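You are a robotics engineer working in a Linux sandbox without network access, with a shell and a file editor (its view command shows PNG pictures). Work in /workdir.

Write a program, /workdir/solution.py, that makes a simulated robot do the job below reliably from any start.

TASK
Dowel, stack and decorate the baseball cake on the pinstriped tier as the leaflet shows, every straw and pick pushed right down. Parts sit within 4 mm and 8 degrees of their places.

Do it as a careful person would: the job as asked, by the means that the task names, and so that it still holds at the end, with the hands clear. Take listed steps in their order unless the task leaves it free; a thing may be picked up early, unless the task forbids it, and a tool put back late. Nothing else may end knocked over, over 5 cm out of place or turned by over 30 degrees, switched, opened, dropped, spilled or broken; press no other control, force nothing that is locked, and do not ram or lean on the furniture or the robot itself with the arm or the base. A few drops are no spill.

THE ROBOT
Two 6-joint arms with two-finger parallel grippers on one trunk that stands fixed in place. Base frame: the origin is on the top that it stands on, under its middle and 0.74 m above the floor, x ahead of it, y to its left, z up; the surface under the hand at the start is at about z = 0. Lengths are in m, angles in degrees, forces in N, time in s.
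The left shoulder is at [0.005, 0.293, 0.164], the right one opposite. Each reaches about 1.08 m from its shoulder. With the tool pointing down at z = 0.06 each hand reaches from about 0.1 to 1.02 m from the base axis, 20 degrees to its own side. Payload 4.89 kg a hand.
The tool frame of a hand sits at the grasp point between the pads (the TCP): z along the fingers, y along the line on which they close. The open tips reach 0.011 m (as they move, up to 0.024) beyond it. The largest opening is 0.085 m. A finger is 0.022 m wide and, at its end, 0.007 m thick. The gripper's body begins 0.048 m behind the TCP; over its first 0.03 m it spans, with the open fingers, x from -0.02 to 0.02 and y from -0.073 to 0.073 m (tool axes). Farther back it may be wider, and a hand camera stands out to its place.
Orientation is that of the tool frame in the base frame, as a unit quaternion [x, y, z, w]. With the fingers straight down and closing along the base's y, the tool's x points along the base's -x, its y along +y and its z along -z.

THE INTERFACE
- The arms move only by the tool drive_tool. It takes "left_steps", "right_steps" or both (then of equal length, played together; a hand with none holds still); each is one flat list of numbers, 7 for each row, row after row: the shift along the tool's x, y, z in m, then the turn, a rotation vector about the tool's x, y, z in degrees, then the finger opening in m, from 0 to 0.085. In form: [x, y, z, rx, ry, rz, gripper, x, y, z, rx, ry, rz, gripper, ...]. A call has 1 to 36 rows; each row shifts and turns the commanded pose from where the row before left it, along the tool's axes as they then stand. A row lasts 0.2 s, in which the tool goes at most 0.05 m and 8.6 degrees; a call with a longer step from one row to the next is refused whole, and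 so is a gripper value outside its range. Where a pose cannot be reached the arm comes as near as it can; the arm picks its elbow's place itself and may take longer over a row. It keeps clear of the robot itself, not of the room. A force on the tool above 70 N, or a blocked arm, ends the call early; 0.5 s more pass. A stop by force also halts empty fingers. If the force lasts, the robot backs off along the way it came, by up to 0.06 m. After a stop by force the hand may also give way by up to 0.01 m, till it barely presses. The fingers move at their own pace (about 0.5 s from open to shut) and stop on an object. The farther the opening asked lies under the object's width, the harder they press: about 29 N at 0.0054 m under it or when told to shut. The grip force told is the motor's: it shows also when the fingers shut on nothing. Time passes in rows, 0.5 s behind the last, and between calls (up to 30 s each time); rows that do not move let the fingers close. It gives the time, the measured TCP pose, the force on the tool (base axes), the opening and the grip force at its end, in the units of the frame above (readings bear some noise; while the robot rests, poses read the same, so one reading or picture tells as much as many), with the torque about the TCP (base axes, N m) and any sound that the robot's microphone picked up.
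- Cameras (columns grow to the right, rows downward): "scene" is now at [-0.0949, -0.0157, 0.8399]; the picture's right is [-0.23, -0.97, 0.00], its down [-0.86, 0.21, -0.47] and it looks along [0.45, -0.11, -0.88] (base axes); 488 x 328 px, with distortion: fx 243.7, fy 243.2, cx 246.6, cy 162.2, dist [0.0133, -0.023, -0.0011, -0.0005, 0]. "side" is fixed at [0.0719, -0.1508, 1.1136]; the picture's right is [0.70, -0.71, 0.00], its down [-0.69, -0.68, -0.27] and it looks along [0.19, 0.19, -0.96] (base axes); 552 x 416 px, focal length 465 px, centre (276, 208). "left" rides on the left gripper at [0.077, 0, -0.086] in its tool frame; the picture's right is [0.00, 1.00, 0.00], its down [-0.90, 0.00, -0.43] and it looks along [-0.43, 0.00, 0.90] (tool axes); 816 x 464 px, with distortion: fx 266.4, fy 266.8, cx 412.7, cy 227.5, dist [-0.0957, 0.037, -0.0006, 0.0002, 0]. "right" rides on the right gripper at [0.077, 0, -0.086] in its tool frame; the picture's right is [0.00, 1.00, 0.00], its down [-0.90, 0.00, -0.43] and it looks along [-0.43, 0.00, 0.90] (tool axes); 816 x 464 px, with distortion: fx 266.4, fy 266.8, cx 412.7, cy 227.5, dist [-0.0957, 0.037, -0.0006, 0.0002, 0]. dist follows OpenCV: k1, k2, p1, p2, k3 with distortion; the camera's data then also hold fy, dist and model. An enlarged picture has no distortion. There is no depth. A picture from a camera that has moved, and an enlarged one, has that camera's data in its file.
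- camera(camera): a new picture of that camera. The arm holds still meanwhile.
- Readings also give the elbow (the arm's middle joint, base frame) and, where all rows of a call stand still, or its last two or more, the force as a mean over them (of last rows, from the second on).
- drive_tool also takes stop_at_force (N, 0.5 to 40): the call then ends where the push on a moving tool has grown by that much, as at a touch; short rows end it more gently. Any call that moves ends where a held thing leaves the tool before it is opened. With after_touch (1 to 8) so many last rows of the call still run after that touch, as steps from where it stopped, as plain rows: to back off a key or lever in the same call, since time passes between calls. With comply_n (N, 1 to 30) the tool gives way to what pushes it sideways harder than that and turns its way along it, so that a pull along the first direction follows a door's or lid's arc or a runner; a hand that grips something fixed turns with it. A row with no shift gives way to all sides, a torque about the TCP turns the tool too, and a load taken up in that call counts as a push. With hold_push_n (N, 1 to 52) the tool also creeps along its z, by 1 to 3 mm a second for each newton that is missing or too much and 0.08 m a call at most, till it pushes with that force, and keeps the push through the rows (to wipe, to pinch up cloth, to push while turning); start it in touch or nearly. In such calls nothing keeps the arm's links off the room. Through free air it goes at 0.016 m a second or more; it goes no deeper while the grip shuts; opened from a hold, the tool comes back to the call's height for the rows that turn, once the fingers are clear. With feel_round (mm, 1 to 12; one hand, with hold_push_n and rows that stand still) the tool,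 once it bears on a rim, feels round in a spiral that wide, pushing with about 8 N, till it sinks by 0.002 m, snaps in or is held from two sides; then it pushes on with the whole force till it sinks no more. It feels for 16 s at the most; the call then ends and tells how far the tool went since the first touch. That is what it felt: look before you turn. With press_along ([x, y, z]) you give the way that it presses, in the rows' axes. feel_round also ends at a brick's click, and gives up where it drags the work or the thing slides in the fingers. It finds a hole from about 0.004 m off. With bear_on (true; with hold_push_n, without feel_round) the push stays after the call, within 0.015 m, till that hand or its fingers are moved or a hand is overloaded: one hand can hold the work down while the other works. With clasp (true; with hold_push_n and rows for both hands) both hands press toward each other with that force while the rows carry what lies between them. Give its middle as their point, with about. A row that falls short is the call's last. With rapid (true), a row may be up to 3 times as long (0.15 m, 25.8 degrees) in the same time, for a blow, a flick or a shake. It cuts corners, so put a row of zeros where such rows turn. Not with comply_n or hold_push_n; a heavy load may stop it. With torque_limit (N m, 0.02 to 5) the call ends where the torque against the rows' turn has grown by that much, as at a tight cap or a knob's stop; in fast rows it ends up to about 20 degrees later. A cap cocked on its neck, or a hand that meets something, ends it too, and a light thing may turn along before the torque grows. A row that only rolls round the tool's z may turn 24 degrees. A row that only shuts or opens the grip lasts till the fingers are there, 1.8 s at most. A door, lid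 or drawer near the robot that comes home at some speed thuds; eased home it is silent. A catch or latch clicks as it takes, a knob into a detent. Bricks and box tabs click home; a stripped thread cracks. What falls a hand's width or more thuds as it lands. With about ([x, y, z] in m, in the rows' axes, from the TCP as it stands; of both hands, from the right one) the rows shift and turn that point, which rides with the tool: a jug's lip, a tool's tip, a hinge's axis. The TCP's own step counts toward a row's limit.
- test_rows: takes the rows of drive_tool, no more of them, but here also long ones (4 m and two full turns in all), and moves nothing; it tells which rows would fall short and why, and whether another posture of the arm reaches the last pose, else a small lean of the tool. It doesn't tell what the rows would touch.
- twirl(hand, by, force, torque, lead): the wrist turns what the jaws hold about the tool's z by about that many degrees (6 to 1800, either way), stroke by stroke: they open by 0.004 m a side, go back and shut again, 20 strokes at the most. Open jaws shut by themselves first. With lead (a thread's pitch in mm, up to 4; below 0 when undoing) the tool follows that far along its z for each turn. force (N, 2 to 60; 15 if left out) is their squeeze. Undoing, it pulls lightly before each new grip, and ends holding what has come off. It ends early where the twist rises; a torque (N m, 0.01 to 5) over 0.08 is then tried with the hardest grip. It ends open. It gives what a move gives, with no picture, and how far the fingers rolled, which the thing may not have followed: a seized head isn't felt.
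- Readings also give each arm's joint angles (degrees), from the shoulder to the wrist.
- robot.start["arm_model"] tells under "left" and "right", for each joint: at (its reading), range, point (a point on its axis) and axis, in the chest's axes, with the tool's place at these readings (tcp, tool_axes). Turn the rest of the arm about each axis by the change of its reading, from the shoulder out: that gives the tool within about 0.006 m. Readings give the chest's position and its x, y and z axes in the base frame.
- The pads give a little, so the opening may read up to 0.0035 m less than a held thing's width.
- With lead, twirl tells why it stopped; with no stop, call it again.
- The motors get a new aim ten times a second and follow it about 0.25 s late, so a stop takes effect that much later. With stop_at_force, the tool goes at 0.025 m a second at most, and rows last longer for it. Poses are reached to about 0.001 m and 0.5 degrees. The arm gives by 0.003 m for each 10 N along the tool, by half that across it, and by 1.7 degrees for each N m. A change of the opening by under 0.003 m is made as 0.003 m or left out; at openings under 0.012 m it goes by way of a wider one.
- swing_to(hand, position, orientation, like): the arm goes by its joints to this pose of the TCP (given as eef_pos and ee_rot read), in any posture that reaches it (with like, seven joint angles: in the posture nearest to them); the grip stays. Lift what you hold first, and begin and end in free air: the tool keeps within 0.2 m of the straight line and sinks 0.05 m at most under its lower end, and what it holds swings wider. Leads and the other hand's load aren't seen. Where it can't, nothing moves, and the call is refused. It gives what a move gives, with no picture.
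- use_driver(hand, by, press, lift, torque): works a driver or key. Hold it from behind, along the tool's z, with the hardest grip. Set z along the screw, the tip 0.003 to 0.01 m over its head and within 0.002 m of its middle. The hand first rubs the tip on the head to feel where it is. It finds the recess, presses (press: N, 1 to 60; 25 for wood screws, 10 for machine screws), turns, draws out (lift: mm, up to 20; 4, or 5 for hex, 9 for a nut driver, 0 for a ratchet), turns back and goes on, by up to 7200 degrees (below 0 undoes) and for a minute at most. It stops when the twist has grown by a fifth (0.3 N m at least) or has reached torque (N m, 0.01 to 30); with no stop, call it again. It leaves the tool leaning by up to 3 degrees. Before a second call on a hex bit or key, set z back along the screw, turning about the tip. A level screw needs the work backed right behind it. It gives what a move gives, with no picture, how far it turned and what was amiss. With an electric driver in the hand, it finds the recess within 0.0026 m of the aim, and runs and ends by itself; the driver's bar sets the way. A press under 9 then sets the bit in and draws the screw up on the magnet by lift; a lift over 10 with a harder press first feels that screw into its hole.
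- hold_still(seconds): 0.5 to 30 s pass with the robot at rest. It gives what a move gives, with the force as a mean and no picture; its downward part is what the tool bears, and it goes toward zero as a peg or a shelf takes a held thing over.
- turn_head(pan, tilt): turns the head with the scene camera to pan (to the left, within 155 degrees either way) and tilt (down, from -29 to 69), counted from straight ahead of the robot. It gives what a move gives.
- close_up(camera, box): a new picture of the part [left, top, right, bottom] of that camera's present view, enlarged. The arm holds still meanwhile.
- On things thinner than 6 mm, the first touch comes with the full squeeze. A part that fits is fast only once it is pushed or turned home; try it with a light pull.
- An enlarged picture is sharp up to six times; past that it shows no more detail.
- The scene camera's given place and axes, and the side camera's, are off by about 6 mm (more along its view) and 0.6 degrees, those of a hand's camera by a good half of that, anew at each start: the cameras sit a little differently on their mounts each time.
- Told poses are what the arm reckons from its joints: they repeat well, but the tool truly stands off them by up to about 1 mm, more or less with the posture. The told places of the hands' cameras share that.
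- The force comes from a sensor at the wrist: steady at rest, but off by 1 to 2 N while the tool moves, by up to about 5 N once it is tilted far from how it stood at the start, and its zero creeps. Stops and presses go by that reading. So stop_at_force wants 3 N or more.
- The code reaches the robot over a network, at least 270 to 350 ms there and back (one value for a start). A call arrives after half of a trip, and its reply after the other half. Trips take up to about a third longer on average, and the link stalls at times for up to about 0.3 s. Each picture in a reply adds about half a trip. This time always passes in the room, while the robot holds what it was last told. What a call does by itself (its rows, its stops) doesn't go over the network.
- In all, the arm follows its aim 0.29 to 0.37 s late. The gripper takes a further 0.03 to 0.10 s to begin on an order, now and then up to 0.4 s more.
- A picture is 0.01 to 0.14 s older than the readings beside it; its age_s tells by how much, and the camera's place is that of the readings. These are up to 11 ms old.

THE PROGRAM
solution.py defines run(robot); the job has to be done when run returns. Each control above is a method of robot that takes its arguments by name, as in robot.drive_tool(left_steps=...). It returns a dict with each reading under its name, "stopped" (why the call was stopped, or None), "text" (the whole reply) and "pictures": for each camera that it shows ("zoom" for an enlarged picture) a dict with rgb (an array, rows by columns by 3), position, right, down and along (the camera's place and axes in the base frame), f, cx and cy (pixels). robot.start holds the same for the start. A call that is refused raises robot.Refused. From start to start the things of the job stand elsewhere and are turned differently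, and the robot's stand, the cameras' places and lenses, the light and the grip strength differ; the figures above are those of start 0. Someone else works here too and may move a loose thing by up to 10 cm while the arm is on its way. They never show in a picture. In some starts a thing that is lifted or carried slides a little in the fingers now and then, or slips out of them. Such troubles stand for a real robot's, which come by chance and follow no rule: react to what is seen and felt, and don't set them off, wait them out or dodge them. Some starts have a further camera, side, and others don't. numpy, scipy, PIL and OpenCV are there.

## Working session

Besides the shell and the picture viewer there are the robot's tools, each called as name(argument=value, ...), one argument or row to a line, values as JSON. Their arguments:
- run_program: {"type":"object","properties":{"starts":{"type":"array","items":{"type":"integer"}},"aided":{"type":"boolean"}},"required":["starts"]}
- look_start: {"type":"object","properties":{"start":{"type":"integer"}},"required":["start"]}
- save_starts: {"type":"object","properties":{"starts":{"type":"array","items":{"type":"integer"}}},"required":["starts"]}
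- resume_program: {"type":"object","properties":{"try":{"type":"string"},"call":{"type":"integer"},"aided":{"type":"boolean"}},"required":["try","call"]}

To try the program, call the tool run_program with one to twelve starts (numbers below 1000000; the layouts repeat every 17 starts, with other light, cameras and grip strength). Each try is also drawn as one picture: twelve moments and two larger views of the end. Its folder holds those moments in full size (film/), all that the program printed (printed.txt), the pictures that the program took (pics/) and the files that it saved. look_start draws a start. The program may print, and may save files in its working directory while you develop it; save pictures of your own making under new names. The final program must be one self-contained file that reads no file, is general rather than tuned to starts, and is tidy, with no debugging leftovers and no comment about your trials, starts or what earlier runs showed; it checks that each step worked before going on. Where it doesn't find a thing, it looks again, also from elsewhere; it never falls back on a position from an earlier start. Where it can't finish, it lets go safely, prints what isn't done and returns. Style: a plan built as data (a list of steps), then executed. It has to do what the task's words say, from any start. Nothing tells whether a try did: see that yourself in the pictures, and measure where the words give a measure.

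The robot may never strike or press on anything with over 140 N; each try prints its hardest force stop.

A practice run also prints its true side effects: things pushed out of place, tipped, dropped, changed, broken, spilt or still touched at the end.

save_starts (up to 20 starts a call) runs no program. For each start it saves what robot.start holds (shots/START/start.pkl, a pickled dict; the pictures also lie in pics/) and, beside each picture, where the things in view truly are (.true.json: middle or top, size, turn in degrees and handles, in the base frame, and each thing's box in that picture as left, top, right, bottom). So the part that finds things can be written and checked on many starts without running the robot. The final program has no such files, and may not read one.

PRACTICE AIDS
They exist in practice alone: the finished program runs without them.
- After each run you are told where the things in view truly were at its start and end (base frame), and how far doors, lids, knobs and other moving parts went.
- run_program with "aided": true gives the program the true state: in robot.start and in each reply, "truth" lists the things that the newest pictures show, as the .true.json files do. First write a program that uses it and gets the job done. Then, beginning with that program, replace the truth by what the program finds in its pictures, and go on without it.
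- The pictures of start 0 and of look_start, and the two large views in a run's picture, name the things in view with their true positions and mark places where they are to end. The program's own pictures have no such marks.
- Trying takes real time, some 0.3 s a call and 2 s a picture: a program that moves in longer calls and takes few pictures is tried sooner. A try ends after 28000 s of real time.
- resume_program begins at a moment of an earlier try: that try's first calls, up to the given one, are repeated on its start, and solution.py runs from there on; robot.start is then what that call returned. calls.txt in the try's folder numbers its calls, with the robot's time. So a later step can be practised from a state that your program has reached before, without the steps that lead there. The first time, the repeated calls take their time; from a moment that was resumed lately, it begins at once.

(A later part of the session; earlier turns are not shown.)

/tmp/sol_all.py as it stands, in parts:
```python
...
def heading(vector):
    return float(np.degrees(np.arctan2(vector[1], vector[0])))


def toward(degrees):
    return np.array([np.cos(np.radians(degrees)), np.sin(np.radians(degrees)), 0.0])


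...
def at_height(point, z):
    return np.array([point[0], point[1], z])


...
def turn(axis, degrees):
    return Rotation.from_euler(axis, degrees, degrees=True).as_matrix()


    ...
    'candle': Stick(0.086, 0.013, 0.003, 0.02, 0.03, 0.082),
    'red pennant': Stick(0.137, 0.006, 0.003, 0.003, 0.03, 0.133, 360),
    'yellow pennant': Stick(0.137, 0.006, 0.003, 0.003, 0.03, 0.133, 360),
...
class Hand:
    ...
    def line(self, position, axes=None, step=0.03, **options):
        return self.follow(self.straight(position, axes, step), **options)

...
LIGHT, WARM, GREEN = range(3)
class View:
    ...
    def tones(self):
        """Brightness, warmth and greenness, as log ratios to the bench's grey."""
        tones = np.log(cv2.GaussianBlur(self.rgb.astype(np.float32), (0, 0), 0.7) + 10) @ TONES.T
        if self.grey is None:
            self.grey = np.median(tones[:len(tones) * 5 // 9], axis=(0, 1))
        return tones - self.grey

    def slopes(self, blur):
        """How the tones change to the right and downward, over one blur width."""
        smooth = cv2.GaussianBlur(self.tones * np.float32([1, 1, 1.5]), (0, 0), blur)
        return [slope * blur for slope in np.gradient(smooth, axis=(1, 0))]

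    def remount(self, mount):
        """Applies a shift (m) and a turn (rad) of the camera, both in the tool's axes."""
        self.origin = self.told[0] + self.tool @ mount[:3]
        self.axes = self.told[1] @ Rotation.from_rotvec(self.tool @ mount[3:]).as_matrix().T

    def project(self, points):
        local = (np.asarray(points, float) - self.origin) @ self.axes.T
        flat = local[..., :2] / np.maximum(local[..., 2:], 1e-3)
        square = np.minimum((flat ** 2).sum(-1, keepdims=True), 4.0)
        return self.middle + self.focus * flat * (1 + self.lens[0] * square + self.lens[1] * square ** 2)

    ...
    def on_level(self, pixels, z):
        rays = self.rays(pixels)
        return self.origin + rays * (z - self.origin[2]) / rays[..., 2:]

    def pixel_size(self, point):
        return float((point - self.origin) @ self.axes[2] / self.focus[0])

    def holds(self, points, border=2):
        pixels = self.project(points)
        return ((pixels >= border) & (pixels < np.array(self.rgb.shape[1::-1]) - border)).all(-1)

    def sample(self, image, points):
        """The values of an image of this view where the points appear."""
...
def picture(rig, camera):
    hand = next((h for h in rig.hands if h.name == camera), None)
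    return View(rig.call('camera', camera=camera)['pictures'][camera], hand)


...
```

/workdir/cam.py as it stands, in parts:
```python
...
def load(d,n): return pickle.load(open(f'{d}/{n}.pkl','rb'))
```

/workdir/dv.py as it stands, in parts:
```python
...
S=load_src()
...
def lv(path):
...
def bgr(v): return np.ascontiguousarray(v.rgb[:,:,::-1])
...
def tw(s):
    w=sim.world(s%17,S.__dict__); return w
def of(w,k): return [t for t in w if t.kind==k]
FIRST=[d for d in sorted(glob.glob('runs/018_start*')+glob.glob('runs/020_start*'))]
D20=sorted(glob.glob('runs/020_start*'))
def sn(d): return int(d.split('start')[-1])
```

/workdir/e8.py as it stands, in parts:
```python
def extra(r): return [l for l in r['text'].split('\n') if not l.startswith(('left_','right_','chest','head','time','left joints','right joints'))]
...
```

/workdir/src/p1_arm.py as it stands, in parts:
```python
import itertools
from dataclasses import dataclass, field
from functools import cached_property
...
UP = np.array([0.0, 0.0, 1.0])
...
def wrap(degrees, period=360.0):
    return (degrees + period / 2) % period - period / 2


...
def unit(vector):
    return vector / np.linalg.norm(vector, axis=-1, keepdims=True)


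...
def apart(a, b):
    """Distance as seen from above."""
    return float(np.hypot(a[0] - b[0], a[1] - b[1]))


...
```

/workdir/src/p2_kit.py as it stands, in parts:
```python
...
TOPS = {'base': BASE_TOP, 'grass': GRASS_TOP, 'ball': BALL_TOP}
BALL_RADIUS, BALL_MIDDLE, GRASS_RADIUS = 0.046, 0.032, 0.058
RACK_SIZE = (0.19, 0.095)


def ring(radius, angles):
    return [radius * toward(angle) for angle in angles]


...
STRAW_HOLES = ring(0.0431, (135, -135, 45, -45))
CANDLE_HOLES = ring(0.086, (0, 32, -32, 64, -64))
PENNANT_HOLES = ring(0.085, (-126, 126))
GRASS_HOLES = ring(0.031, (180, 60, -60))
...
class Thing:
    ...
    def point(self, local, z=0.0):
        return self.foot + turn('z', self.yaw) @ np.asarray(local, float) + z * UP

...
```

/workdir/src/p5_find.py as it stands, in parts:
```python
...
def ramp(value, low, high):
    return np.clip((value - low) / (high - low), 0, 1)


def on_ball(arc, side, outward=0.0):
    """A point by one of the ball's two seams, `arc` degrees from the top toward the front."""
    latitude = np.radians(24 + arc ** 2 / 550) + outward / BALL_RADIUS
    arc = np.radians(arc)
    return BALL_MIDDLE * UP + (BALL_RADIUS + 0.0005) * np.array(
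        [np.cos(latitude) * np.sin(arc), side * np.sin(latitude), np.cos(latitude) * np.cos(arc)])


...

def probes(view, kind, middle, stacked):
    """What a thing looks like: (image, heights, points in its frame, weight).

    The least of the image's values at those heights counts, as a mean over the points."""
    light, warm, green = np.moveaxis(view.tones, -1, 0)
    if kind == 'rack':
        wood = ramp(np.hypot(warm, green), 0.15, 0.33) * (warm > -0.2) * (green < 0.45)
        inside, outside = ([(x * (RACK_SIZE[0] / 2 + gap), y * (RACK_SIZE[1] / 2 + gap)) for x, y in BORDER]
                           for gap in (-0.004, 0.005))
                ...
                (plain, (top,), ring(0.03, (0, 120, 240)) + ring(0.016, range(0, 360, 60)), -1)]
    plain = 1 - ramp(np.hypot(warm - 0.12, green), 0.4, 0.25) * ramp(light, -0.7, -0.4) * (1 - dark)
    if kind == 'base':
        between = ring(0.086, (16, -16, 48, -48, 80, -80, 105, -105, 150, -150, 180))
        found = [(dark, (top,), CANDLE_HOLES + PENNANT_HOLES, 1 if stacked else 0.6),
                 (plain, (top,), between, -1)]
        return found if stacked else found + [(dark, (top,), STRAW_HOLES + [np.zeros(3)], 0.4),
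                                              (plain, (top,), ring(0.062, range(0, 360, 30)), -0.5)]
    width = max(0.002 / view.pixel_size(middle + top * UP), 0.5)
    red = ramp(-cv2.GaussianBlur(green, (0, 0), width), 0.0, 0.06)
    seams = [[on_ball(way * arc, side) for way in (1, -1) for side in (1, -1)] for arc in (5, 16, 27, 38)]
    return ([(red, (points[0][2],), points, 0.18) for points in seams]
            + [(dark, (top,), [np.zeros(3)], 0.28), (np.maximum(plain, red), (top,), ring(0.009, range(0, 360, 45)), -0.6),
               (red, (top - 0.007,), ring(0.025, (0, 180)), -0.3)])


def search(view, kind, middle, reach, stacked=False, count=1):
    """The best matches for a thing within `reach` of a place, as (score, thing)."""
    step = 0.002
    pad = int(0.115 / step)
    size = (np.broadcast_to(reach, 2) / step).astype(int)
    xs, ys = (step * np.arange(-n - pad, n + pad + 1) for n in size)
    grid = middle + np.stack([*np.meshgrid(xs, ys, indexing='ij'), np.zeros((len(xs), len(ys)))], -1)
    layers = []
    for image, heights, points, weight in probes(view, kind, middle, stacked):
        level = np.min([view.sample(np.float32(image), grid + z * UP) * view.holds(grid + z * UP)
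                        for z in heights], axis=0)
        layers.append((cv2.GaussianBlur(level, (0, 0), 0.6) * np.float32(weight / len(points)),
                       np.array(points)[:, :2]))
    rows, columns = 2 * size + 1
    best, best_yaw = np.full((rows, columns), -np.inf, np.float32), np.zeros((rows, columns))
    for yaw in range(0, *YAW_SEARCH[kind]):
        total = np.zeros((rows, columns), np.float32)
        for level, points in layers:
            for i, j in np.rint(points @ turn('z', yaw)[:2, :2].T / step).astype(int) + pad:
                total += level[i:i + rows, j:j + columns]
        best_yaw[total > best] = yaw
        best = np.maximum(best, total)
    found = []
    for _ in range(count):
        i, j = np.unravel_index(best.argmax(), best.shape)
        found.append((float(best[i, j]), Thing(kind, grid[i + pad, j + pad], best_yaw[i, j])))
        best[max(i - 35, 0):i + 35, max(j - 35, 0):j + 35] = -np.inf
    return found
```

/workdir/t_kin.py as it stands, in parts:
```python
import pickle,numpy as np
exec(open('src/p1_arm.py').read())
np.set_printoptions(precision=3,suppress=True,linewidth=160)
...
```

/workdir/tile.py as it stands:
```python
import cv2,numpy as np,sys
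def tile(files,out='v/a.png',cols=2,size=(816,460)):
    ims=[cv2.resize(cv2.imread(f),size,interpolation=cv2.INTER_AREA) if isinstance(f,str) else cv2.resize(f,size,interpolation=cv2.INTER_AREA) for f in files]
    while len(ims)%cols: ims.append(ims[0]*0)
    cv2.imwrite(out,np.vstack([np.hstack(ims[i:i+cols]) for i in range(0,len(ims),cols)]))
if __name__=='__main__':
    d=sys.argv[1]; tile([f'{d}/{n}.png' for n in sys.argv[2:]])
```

View /workdir/v/a.png

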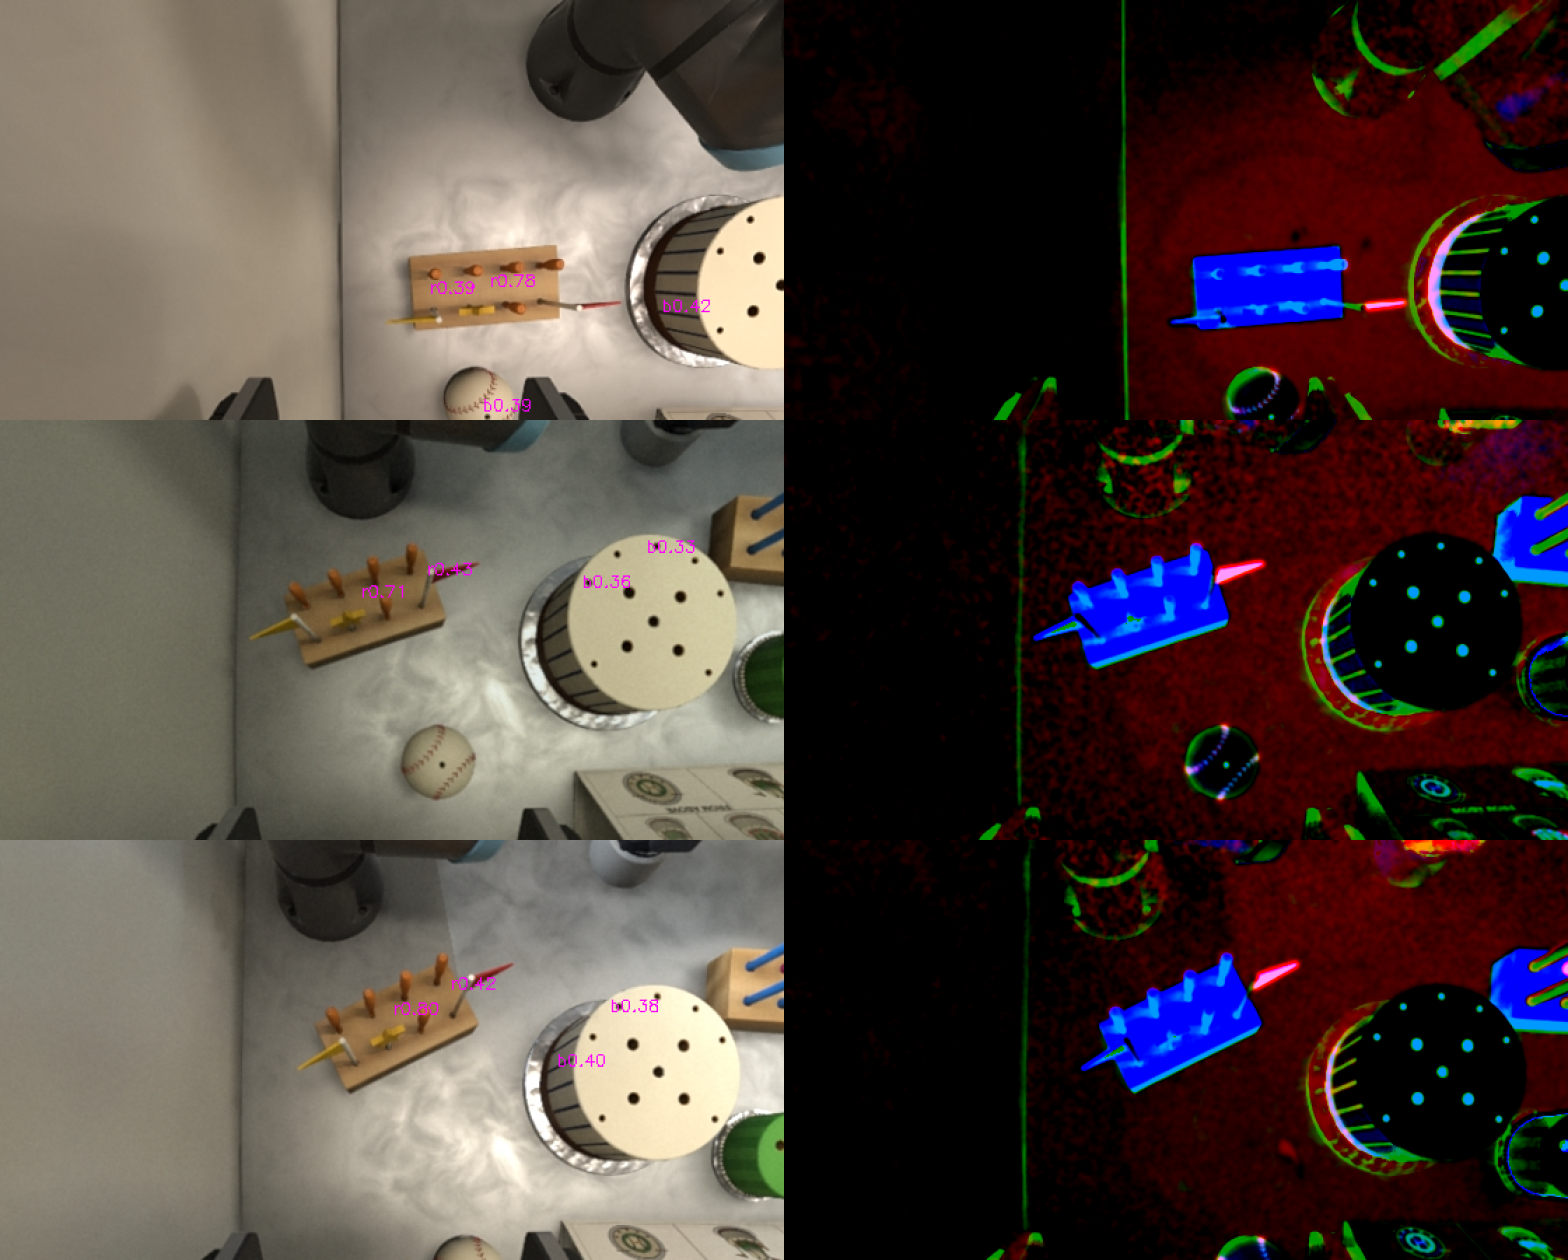

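```bash
cd /workdir; python3 - <<'EOF'
s=open('src/p5_find.py').read()
a=s.index("    width = max(0.002"); b=s.index("def search(")
s=s[:a]+'''    red = redness(view, middle + top * UP, 0.002)
    found = [(dark, (top,), [np.zeros(3)], 0.3), (plain, (top,), ring(0.01, range(0, 360, 45)), -0.5)]
    for arc in (5, 16, 27, 38):
        for outward, weight in ((0, 0.175), (0.01, -0.08), (-0.01, -0.08)):
            points = [on_ball(way * arc, side, outward) for way in (1, -1) for side in (1, -1)]
            found.append((red if weight > 0 else np.maximum(red, plain), (points[0][2],), points, weight))
    return found


'''+s[b:]
s=s.replace("def probes(",'''def redness(view, point, blur):
    """How much redder each pixel is than the ball's icing around it."""
    green, pixel = view.tones[..., GREEN], view.pixel_size(point)
    around = cv2.blur(np.clip(green, -0.02, 0.05), (int(0.02 / pixel),) * 2)
    return ramp(around - cv2.GaussianBlur(green, (0, 0), max(blur / pixel - 0.7, 0.3)), 0.005, 0.00006 / blur + 0.01)


def probes(''')
s+='''

# ---------------------------------------------------------------- measuring by edges

@dataclass
class Outline:
    """Points on edges of a thing, the edges' directions there, and their weights."""
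    points: np.ndarray
    tangents: np.ndarray
    weights: np.ndarray

    def __add__(self, other):
        return Outline(*(np.concatenate(pair) for pair in zip(astuple(self), astuple(other))))


def arc(centre, radius, angles=range(0, 360, 12), weight=1.0):
    spokes = np.array(ring(1.0, angles))
    return Outline(centre + radius * spokes, np.cross(UP, spokes), np.full(len(spokes), weight / len(spokes)))


def edge(start, end, count=20, weight=1.0):
    return Outline(np.linspace(start, end, count + 2)[1:-1], np.tile(unit(end - start), (count, 1)),
                   np.full(count, weight / count))


class Edges:
    """Scores outlines against a picture."""

    def __init__(self, view, point, blur):
        self.view = view
        self.slopes = view.slopes(max(blur / view.pixel_size(point), 0.6))

    def score(self, outline, shifts=np.zeros((1, 1, 3))):
        """How well the outline lies on edges (0 to 1) after each set of shifts of its points."""
        view, points = self.view, outline.points + shifts
        along = unit(view.project(outline.points + 1e-4 * outline.tangents) - view.project(outline.points))
        right, down = (view.sample(slope, points) for slope in self.slopes)
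        across = np.linalg.norm(right * along[:, 1:] - down * along[:, :1], axis=-1)
        lengthwise = np.linalg.norm(right * along[:, :1] + down * along[:, 1:], axis=-1)
        strength = np.sqrt(np.minimum(across, 0.5)) * 2 * np.maximum(across - lengthwise, 0) / (across + 0.01)
        return (strength * view.holds(points)) @ outline.weights / outline.weights.sum()

    def slide(self, outline, reach, step, axes=np.eye(3)[:2]):
        """The shift along the axes that fits the outline best, and its score."""
        centre = np.zeros(3)
        for reach, step in ((reach, step), (step, step / 4)):
            ticks = np.arange(-reach, reach + step / 2, step)
            shifts = centre + np.array(list(itertools.product(ticks, repeat=len(axes)))) @ axes
            scores = self.score(outline, shifts[:, None])
            centre = shifts[scores.argmax()]
        return centre, float(scores.max())


def hole_outline(centre, radius):
    return arc(centre, radius + CHAMFER) + arc(centre - CHAMFER * UP, radius)


def holes_of(kind):
    """A tier's holes as (place in its frame, radius)."""
    if kind == 'base':
        return ([(hole, WIDE_HOLE) for hole in STRAW_HOLES]
                + [(hole, NARROW_HOLE) for hole in CANDLE_HOLES + PENNANT_HOLES])
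    return [(hole, WIDE_HOLE) for hole in GRASS_HOLES] if kind == 'grass' else [(np.zeros(3), NARROW_HOLE)]


def sight_holes(view, tier, reach=0.004):
    """The tier's holes that the picture shows, as (place in its frame, place seen)."""
    top = TOPS[tier.kind]
    edges, seen = Edges(view, tier.point((0, 0, top)), 0.0003), []
    for local, radius in holes_of(tier.kind):
        expected = tier.point(local, top)
        if view.holds(expected, 10):
            shift, score = edges.slide(hole_outline(expected, radius), reach, 0.0004)
            if score > 0.3:
                seen.append((local, expected + shift, score))
    return seen
'''
open('src/p5_find.py','w').write(s)
s=open('src/p1_arm.py').read()
s=s.replace('import dataclass, field','import astuple, dataclass, field')
open('src/p1_arm.py','w').write(s)
s=open('src/p2_kit.py').read()
s=s.replace("RACK_SIZE = (0.19, 0.095)\n","RACK_SIZE = (0.19, 0.095)\nWIDE_HOLE, NARROW_HOLE, CHAMFER = 0.0065, 0.0035, 0.001\n")
open('src/p2_kit.py','w').write(s)
EOF
cat > t_b.py <<'EOF'
from dv import *
o=[]
for d in FIRST:
    w=tw(sn(d)); v=lv(d+'/first_right.pkl'); b=of(w,'ball')[0]
    r=S.search(v,'ball',np.array([0.42,v.origin[1],0]),(0.22,0.3),count=2)
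    o.append('%d[%.2f] '%(sn(d),b.foot[0])+' '.join('%.2f'%sc+('(%d,%d)'%(S.apart(b.foot,t.foot)*1000,S.wrap(t.yaw-b.yaw,180)) if S.apart(b.foot,t.foot)<0.03 else 'x') for sc,t in r))
    if '020' in d:
        v=lv(d+'/ball_right.pkl'); r=S.search(v,'ball',b.foot,0.08,count=2); o[-1]+=' near %.2f(%d) %.2f'%(r[0][0],S.apart(b.foot,r[0][1].foot)*1000,r[1][0])
print(' | '.join(o))
# radial profiles of holes
prof={}
for d in D20:
    w=tw(sn(d))
    for f in glob.glob(d+'/cal1*.pkl')+glob.glob(d+'/grass*.pkl')+glob.glob(d+'/ball*.pkl'):
        k='base' if 'cal' in f else 'grass' if 'grass' in f else 'ball'
        v=lv(f); t=S.search(v,k,of(w,k)[0].foot,0.02)[0][1]
        for l,p,sc in S.sight_holes(v,t):
            rr=np.arange(0.002,0.0101,0.0005); key=(k,np.linalg.norm(l)<0.05)
            prof.setdefault(key,[]).append(np.r_[sc,[v.sample(v.tones,p+np.array(S.ring(r,range(0,360,10))))[:,0].mean() for r in rr]])
np.set_printoptions(precision=2); print(rr*1000)
for k in prof: print(k,len(prof[k]),np.min(prof[k],0)[0].round(2),np.mean(prof[k],0))
EOF
python3 t_b.py
```

```text
17[0.43] 0.54(6,-2) 0.33x | 18[0.58] 0.44(2,-2) 0.36x | 19[0.45] 0.49(1,-3) 0.33x | 20[0.37] 0.48(1,-3) 0.34x | 21[0.37] 0.55(2,3) 0.32x | 22[0.40] 0.53(7,0) 0.31x | 23[0.49] 0.49(4,-2) 0.38x | 24[0.52] 0.50(1,0) 0.30x | 25[0.44] 0.54(4,2) 0.36x | 27[0.47] 0.60(10,-1) 0.29x | 29[0.42] 0.37x 0.36x | 30[0.57] 0.48(5,1) 0.38x | 19[0.45] 0.53(2,-3) 0.32x near 0.97(2) 0.07 | 20[0.37] 0.50(1,3) 0.35x near 0.96(0) 0.33 | 21[0.37] 0.55(2,3) 0.32x near 0.93(0) 0.06 | 22[0.40] 0.54(7,0) 0.32x near 0.95(7) 0.05 | 24[0.52] 0.48(2,0) 0.30x near 0.98(2) 0.07 | 25[0.44] 0.58(5,2) 0.36x near 0.94(2) 0.08 | 26[0.57] 0.33x 0.32x near 0.97(2) 0.06 | 27[0.47] 0.58(9,-1) 0.30x near 0.97(4) 0.06 | 28[0.47] 0.44(3,-1) 0.32x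 near 0.96(2) 0.08 | 31[0.54] 0.51(2,-1) 0.32x near 0.99(4) 0.04 | 32[0.52] 0.49(3,2) 0.32x near 0.95(2) 0.03 | 33[0.59] 0.53(4,-2) 0.35x near 0.95(4) 0.07
[ 2.   2.5  3.   3.5  4.   4.5  5.   5.5  6.   6.5  7.   7.5  8.   8.5  9.   9.5 10. ]
('base', np.True_) 48 0.8 [ 0.89 -1.96 -1.93 -1.9  -1.86 -1.81 -1.77 -1.74 -1.66 -1.3  -0.74 -0.29  0.05  0.26  0.3   0.3   0.3   0.3 ]
('base', np.False_) 84 0.57 [ 0.9  -1.62 -1.54 -1.21 -0.72 -0.28  0.11  0.29  0.32  0.32  0.32  0.32  0.32  0.32  0.32  0.31  0.31  0.31]
('grass', np.True_) 36 0.72 [ 0.88 -1.86 -1.81 -1.76 -1.71 -1.64 -1.57 -1.49 -1.42 -1.28 -0.66 -0.26 -0.25 -0.29 -0.32 -0.32 -0.32 -0.32]
('ball', np.True_) 12 0.66 [ 0.7  -1.39 -1.42 -1.17 -0.3  -0.06  0.06  0.13  0.13  0.13  0.13  0.13  0.13  0.13  0.13  0.13  0.13  0.12]
```

```bash
cd /workdir; sed -i 's/WIDE_HOLE, NARROW_HOLE, CHAMFER = 0.0065, 0.0035, 0.001/WIDE_HOLE, NARROW_HOLE, CHAMFER = 0.0063, 0.0033, 0.001/' src/p2_kit.py
cat > t_c.py <<'EOF'
from dv import *
from scipy.optimize import least_squares
res={}; 
for d in D20:
    w=tw(sn(d)); b=of(w,'base')[0]; fs=sorted(glob.glob(d+'/cal*.pkl')); h=fs[0].split('_')[-1][:-4]
    obs=[]
    for f in fs:
        v=lv(f); t=S.search(v,'base',b.foot,0.02)[0][1]; seen=S.sight_holes(v,t)
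        obs.append((v,np.array([x[0] for x in seen]),v.project([x[1] for x in seen])))
    def r(p,top=0.107):
        out=[]
        for v,L,px in obs:
            v.remount(p[:6]); P=np.array([p[6],p[7],top+p[9]])+L@S.turn('z',np.degrees(p[8])).T
            out.append(((v.on_level(px,top+p[9])-P)[:,:2]).ravel()/0.0003)
        return np.concatenate(out+[p[:3]/0.003,p[3:6]/0.006,p[9:]/0.002])
    o=least_squares(r,np.r_[np.zeros(6),b.foot[:2],np.radians(b.yaw),0],x_scale=0.001); p=o.x
    sd=np.sqrt(np.diag(np.linalg.inv(o.jac.T@o.jac)))
    print(sn(d),h,[len(x[1]) for x in obs],'rms %.2f'%(np.sqrt((o.fun[:-7]**2).mean())*0.3),(p[:3]*1000).round(1),np.degrees(p[3:6]).round(2),'err',((p[6:8]-b.foot[:2])*1000).round(1),round(np.degrees(p[8])-b.yaw,1),'dz %.1f'%(p[9]*1000))
    for v,L,px in obs:
        v.remount(p[:6]); Q=(v.on_level(px,0.107+p[9])-[p[6],p[7],0.107])@S.turn('z',np.degrees(p[8]))
        for l,q in zip(L,Q): res.setdefault(tuple(l.round(4)[:2]),[]).append(q[:2])
print('sd',sd*1000)
for k in res: m=np.mean(res[k],0); print(k,m*1000,'r %.2f a %.2f'%(np.hypot(*m)*1000,S.heading(m)),np.std(res[k],0)*1000)
EOF
python3 t_c.py
```

```text
19 right [11, 11, 11] rms 0.82 [ 3.   0.8 -3.5] [-0.26 -0.1  -0.04] err [0.3 2.5] -0.2 dz -1.7
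20 left [11, 11, 11] rms 0.78 [ 0.9 -3.3  3.6] [-0.14 -0.11 -0.04] err [0.6 1.8] -0.0 dz 1.3
21 right [11, 11, 11] rms 0.83 [-2.8 -1.   3.3] [-0.11  0.11 -0.01] err [2.  0.5] 0.4 dz 1.6
22 left [11, 11, 11] rms 0.78 [-1.4  2.   4.6] [-0.31 -0.12 -0.04] err [1.  0.4] 0.1 dz 2.1
24 left [11, 11, 11] rms 0.83 [-0.2 -1.2  1.5] [-0.08 -0.1  -0.01] err [-0.   0.2] -0.1 dz 0.6
25 right [11, 11, 10] rms 0.71 [-2.2  0.4  4.7] [0.18 0.18 0.02] err [ 0.2 -0.7] -0.1 dz 2.0
26 left [11, 11, 11] rms 0.82 [-0.1  0.8 -1.7] [-0.12  0.15 -0.07] err [-0.7  0.3] -0.1 dz -0.6
27 right [11, 11, 11] rms 0.83 [ 0.9  3.5 -4.2] [-0.07 -0.18 -0.02] err [-1.7 -1.5] 0.6 dz -1.7
28 left [11, 11, 11] rms 0.82 [ 4.  -0.4 -3.6] [-0.12  0.19 -0.02] err [-0.  -0.1] 0.4 dz -1.9
31 right [11, 11, 11] rms 0.84 [ 4.2  1.6 -3.9] [-0.01  0.02  0.01] err [0.7 0.3] 0.1 dz -2.1
32 left [11, 11, 11] rms 0.83 [ 1.7 -1.6  1.1] [-0.29 -0.3  -0.04] err [ 0.8 -1.3] -0.1 dz 0.5
33 right [11, 11, 11] rms 0.82 [2.9 1.2 2.7] [-0.24 -0.2  -0.05] err [ 2.  -0.5] 0.1 dz 1.0
sd [0.54  0.479 1.648 2.255 1.973 5.846 0.064 0.064 5.988 1.664]
(np.float64(-0.0305), np.float64(0.0305)) [-29.665  30.315] r 42.41 a 134.38 [0.113 0.065]
(np.float64(-0.0305), np.float64(-0.0305)) [-29.666 -30.342] r 42.44 a -134.35 [0.09  0.078]
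(np.float64(0.0305), np.float64(0.0305)) [30.926 30.34 ] r 43.32 a 44.45 [0.069 0.064]
(np.float64(0.0305), np.float64(-0.0305)) [ 30.919 -30.309] r 43.30 a -44.43 [0.066 0.069]
(np.float64(0.086), np.float64(0.0)) [86.171  0.015] r 86.17 a 0.01 [0.088 0.057]
(np.float64(0.0729), np.float64(0.0456)) [73.163 45.36 ] r 86.08 a 31.80 [0.083 0.079]
(np.float64(0.0729), np.float64(-0.0456)) [ 73.181 -45.344] r 86.09 a -31.78 [0.08  0.061]
(np.float64(0.0377), np.float64(0.0773)) [38.113 76.919] r 85.84 a 63.64 [0.103 0.117]
(np.float64(0.0377), np.float64(-0.0773)) [ 38.143 -76.939] r 85.88 a -63.63 [0.059 0.089]
(np.float64(-0.05), np.float64(-0.0688)) [-52.023 -67.493] r 85.22 a -127.62 [0.171 0.111]
(np.float64(-0.05), np.float64(0.0688)) [-51.976  67.441] r 85.15 a 127.62 [0.204 0.101]
```

```bash
cd /workdir; sed -i 's/PENNANT_HOLES = ring(0.085, (-126, 126))/PENNANT_HOLES = ring(0.086, (-128, 128))/' src/p2_kit.py; python3 t_c.py | cut -c1-110
```

```text
19 right [11, 11, 11] rms 0.08 [ 3.   0.8 -4.3] [-0.26 -0.06 -0.04] err [-0.4  2.6] -0.2 dz -2.1
20 left [11, 11, 11] rms 0.07 [ 0.9 -3.2  2.8] [-0.12 -0.1  -0.03] err [-0.   1.8] -0.0 dz 1.0
21 right [11, 11, 11] rms 0.06 [-2.8 -1.   2.5] [-0.11  0.15 -0.01] err [1.3 0.5] 0.4 dz 1.3
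22 left [11, 11, 11] rms 0.08 [-1.4  2.3  3.8] [-0.25 -0.11 -0.03] err [0.4 0.4] 0.1 dz 1.8
24 left [11, 11, 11] rms 0.06 [-0.  -1.   0.7] [-0.04 -0.1   0.  ] err [-0.7  0.2] -0.1 dz 0.2
25 right [11, 11, 11] rms 0.06 [-1.5  0.6  4. ] [0.22 0.05 0.04] err [-0.3 -0.6] 0.0 dz 1.8
26 left [11, 11, 11] rms 0.08 [-0.   1.  -2.6] [-0.07  0.18 -0.06] err [-1.4  0.2] -0.1 dz -1.0
27 right [11, 11, 11] rms 0.09 [ 1.2  3.5 -5. ] [-0.05 -0.23 -0.02] err [-1.  -1.5] 0.6 dz -2.1
28 left [11, 11, 11] rms 0.05 [ 4.1 -0.4 -4.5] [-0.11  0.2  -0.02] err [-0.7 -0. ] 0.4 dz -2.3
31 right [11, 11, 11] rms 0.07 [ 4.2  1.7 -4.9] [0.02 0.07 0.02] err [0.1 0.3] 0.1 dz -2.5
32 left [11, 11, 11] rms 0.06 [ 1.8 -1.5  0.3] [-0.26 -0.29 -0.04] err [ 0.2 -1.2] -0.1 dz 0.2
33 right [11, 11, 11] rms 0.05 [2.8 1.2 1.9] [-0.23 -0.15 -0.04] err [ 1.3 -0.5] 0.1 dz 0.7
sd [0.541 0.48  1.648 2.247 1.97  5.899 0.064 0.064 6.039 1.664]
(np.float64(-0.0305), np.float64(0.0305)) [-30.435  30.477] r 43.07 a 134.96 [0.071 0.048]
(np.float64(-0.0305), np.float64(-0.0305)) [-30.442 -30.486] r 43.08 a -134.96 [0.066 0.061]
(np.float64(0.0305), np.float64(0.0305)) [30.462 30.493] r 43.10 a 45.03 [0.051 0.057]
(np.float64(0.0305), np.float64(-0.0305)) [ 30.45  -30.459] r 43.07 a -45.01 [0.043 0.062]
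(np.float64(0.086), np.float64(0.0)) [85.99   0.012] r 85.99 a 0.01 [0.07  0.047]
(np.float64(0.0729), np.float64(0.0456)) [72.915 45.581] r 85.99 a 32.01 [0.063 0.075]
(np.float64(0.0729), np.float64(-0.0456)) [ 72.921 -45.576] r 85.99 a -32.01 [0.065 0.046]
(np.float64(0.0377), np.float64(0.0773)) [37.692 77.309] r 86.01 a 64.01 [0.071 0.088]
(np.float64(0.0377), np.float64(-0.0773)) [ 37.703 -77.325] r 86.03 a -64.01 [0.052 0.073]
(np.float64(-0.0529), np.float64(-0.0678)) [-52.972 -67.807] r 86.05 a -128.00 [0.071 0.073]
(np.float64(-0.0529), np.float64(0.0678)) [-52.913  67.781] r 85.99 a 127.98 [0.085 0.083]
```

```bash
cd /workdir; cat > t_p.py <<'EOF'
from dv import *
ims=[]
def upright(v,foot,z0,z1,half=0.015,side=None,s=0.00015):
    if side is None: side=S.unit(np.cross(S.UP,S.at_height(foot-v.origin,0)))
    a,z=np.meshgrid(np.arange(-half,half,s),np.arange(z1,z0,-s))
    im=np.clip(v.sample(bgr(v),S.at_height(foot,0)+a[...,None]*side+z[...,None]*S.UP)*1.5,0,255).astype('u1').copy()
    for zz in np.arange(np.ceil(z0*100)/100,z1,0.01): cv2.putText(im,'-%d'%round(zz*1000),(0,int((z1-zz)/s)+4),0,0.35,(0,255,255))
    for aa in np.arange(-half,half,0.005): cv2.line(im,(int((aa+half)/s),0),(int((aa+half)/s),6),(0,255,255))
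    return im
for s,n,z0 in ((22,'pre_candle',0.04),(26,'pre_candle',0.04),(33,'pre_rod',0.125)):
    v=lv('runs/020_start%d/%s.pkl'%(s,n)); ims.append(upright(v,v.extra['foot'],z0,z0+0.0825))
v=lv('runs/020_start19/pre_red_pennant.pkl'); w=tw(19); t=of(w,'red pennant')[0]
ims.append(upright(v,t.point((0.022,0,0)),0.07,0.1525,0.04,S.toward(t.yaw)))
v=lv('runs/020_start24/pre_yellow_pennant.pkl'); w=tw(24); t=of(w,'star')[0]
ims.append(upright(v,t.foot,0.04,0.1225,0.03,S.toward(t.yaw)))
h=min(len(i) for i in ims); cv2.imwrite('v/a.png',np.hstack([i[:h] for i in ims]))
EOF
python3 t_p.py; python3 - <<'EOF'
import json,glob
seen={}
for f in glob.glob('/workdir/shots/*/pics/*.true.json'):
    for t in json.load(open(f))['things']:
        seen.setdefault(t['name'],t)
for k,t in seen.items(): print({a:b for a,b in t.items() if a not in('box',)})
EOF
```

```text
{'name': 'pinstriped tier', 'centre': [0.362, -0.035, 0.054], 'size': [0.244, 0.244, 0.107], 'yaw': -91.0, 'tilt': 0, 'foot_top_z': [0.0, 0.107]}
{'name': 'grass tier', 'centre': [0.345, 0.266, 0.031], 'size': [0.132, 0.132, 0.062], 'yaw': -91.0, 'tilt': 0, 'foot_top_z': [0.0, 0.062]}
{'name': 'baseball tier', 'centre': [0.373, -0.254, 0.039], 'size': [0.094, 0.094, 0.078], 'yaw': 93.0, 'tilt': 0, 'foot_top_z': [0.0, 0.078]}
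{'name': 'long dowel straw', 'centre': [0.151, 0.171, 0.067], 'size': [0.012, 0.012, 0.094], 'yaw': 80.0, 'tilt': 0, 'foot_top_z': [0.02, 0.115]}
{'name': 'short dowel straw', 'centre': [0.175, 0.307, 0.049], 'size': [0.012, 0.012, 0.058], 'yaw': 80.0, 'tilt': 0, 'foot_top_z': [0.02, 0.078]}
{'name': 'centre rod', 'centre': [0.22, 0.299, 0.099], 'size': [0.012, 0.012, 0.187], 'yaw': 80.0, 'tilt': 0, 'foot_top_z': [0.005, 0.192]}
{'name': 'bat candle', 'centre': [0.177, -0.244, 0.063], 'size': [0.013, 0.013, 0.086], 'yaw': 102.0, 'tilt': 0, 'foot_top_z': [0.02, 0.106]}
{'name': 'pennant', 'centre': [0.338, -0.33, 0.072], 'size': [0.059, 0.006, 0.135], 'yaw': 84.0, 'tilt': 2, 'foot_top_z': [0.003, 0.14]}
{'name': 'cake leaflet', 'centre': [0.628, 0.028, 0.133], 'size': [0.42, 0.193, 0.265], 'yaw': -90.0, 'tilt': 0, 'foot_top_z': [0.0, 0.265]}
{'name': 'star topper', 'centre': [0.227, -0.748, 0.061], 'size': [0.042, 0.008, 0.082], 'yaw': -94.0, 'tilt': 0, 'foot_top_z': [0.02, 0.102]}
```

View /workdir/v/a.png

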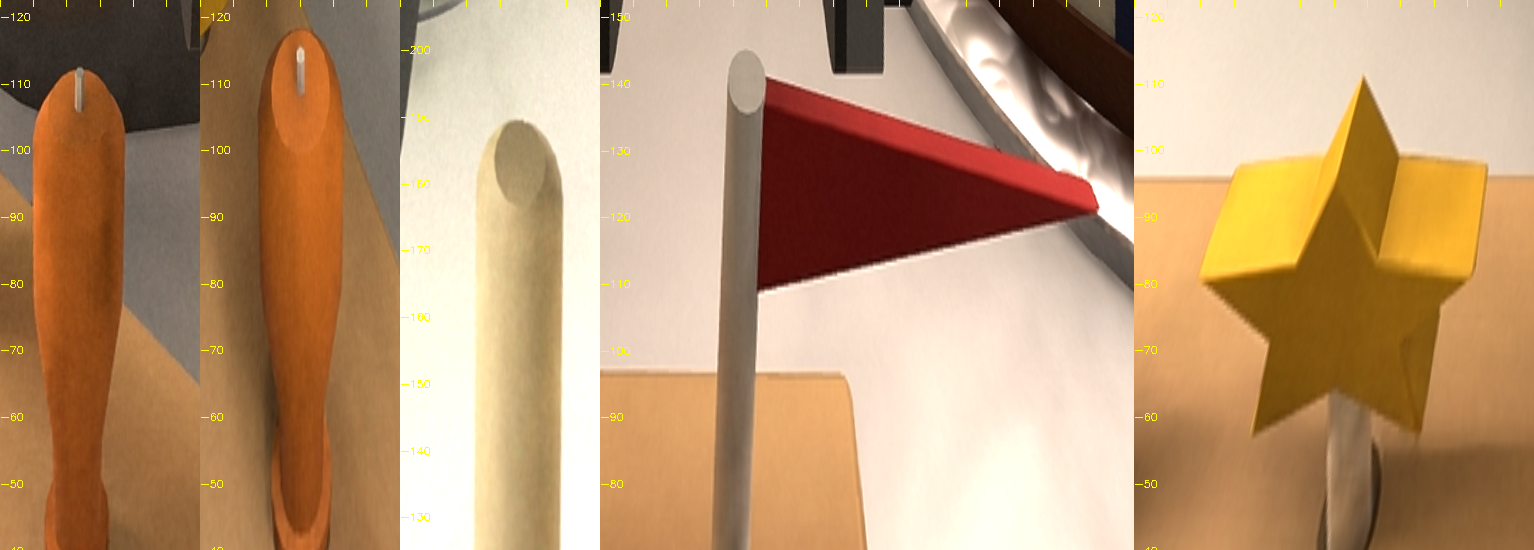

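```bash
cd /workdir; cat t_plan.py; cat t_fake.py; sed -n 1,60p e10.py | cut -c1-220
```

```text
import sys,time
from sim import *
for f in('p1_arm','p2_kit','p3_motion'): exec(open(f'src/{f}.py').read())
def setroom(rig):
    b,g=rig.the('base'),rig.the('grass')
    rig.room=Room(b.foot[1]-0.495,0.7,max(b.foot[0]+0.125,g.foot[0]+0.07),b.foot[1]-0.14,max(g.foot[1]+0.09,rig.all('rack')[0].foot[1]+0.13))
def one(rig,cands,hole,yaw):
    err=None
    for part in cands:
        k=STICKS[part.kind]
        pick=Visit(part.foot+k.grip*UP,RACK_TOP-k.racked+0.012,0.03,[part.foot+(k.length-0.005)*UP],[part])
        place=Visit(hole+(k.grip-k.sink)*UP,k.sink+0.008,0.024,[hole+0.003*UP],[part],rig.the('ball') if part.kind=='star' else None)
        if 'straw' in part.kind: place=Visit(hole+0.028*UP,k.grip-0.02,0.024,[hole+0.003*UP],[part],rig.the('base' if hole[2]<0.12 else 'grass'))
        try:
            if k.flat: st=choose_stance(rig.hands,pick,place,part.yaw+np.array([0,180.]),[yaw-part.yaw+d for d in range(0,360,k.flat)])
            else: st=choose_stance(rig.hands,pick,place)
            break
        except Trouble as e: err=e
    else: raise err
    h=st.hand; h.opening=0.03
    h.travel(pick.postures(h.arm,st.pick_axes[None])[0,-1]); h.line(pick.spot); h.opening=k.width
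    h.load=part.as_load(h.position,h.axes); h.line(pick.spot+pick.rise*UP)
    h.travel(place.postures(h.arm,st.place_axes[None])[0,-1],[part]); h.line(place.spot); h.load=None
    part.foot=hole-k.sink*UP; part.yaw=yaw; part.placed=True; h.line(place.spot+0.05*UP)
    return '%s%s %.1f t%d'%(part.kind[:2],h.name[0].upper(),st.cost,st.tilt)
for s in (map(int,sys.argv[1:]) if len(sys.argv)>1 else range(17)):
    t0=time.time(); fk=Fake(pickle.load(open(f'shots/{s}/start.pkl','rb')),Arm); rig=Rig(fk); rig.things=world(s,globals()); setroom(rig)
    for h in rig.hands: h.line(np.array([0.47,h.position[1],0.4]),fingers_down(180,25))
    b,g,ball=rig.the('base'),rig.the('grass'),rig.the('ball'); o=[]
    if s%17 in(4,8,12): b.foot=np.array({4:[.373,-.5,0],8:[.385,-.47,0],12:[.36,-.555,0]}[s]); rig.room.leaflet_foot=0.5
    def do(kind,hole,yaw=0):
        c=sorted(rig.all(kind,False),key=lambda t:-t.foot[1] if kind=='candle' else t.foot[1])
        try: o.append(one(rig,c,hole,yaw))
        except Trouble as e: o.append('**%s: %s %s %s**'%(kind,e,rig.left.joints.round(),rig.right.joints.round())); rig.things.remove(c[0]); rig.left.load=rig.right.load=None
    for hh in STRAW_HOLES: do('long straw',b.point(hh,BASE_TOP))
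    do('rod',b.point((0,0,0),BASE_TOP))
    g.foot=b.foot+BASE_TOP*UP; g.yaw=b.yaw
    for hh in GRASS_HOLES: do('short straw',g.point(hh,GRASS_TOP))
    ball.foot=g.foot+GRASS_TOP*UP
    for hh in CANDLE_HOLES: do('candle',b.point(hh,BASE_TOP))
    do('red pennant',b.point(PENNANT_HOLES[0],BASE_TOP),b.yaw-90); do('yellow pennant',b.point(PENNANT_HOLES[1],BASE_TOP),b.yaw+90)
    do('star',ball.foot+BALL_TOP*UP,b.yaw+90)
    print(s,'|'.join(o),'rows',fk.rows,'%.0fs'%(time.time()-t0),flush=True)
import sys
from sim import *
exec(open('solution.py').read())
keepv=lambda *a,**k:None; picture=zoom=close_up=lambda *a,**k:None
for s in (map(int,sys.argv[1:]) if len(sys.argv)>1 else range(17)):
    st=pickle.load(open(f'shots/{s}/start.pkl','rb')); fk=Fake(st,Arm); print('==',s)
    try: run(fk)
    except Trouble as e: print('TROUBLE',e)
    print('rows',fk.rows)
def run(robot):
    rig = Rig(robot); R, L = rig.right, rig.left
    true_world(rig, TRUTHS[4])
    b = rig.the('base'); az = 140; W = 0.03
    axes = fingers_down(az + 180, 6)
    spot = b.foot + 0.145 * toward(az) + 0.03 * UP
    v = Visit(spot + 0.02 * UP, 0.14, W, [])
    q = v.postures(L.arm, axes[None])[0]; print(q)
    R.make_way(q); print(R.joints)
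    L.opening = W; print(L.space().gaps(q, W))
    L.travel(q[-1]); L.line(spot + 0.003 * UP); show(L)
    L.line(spot - 0.012 * UP, step=0.001, stop_at_force=4); show(L, 'table')
    L.line(L.position + 0.002 * UP); show(L)
    snap(rig, "left", "push0", [250, 140, 570, 320])
    for k in range(5):
        L.line(L.position - 0.018 * toward(az), step=0.004); show(L)
        snap(rig, 'left', 'push%d' % (k + 1)); print(brief(tr(rig, 'pinstr')))
    L.line(L.position + 0.01 * toward(az) + 0.01 * UP); L.line(L.position + 0.12 * UP + 0.03 * toward(az))
```

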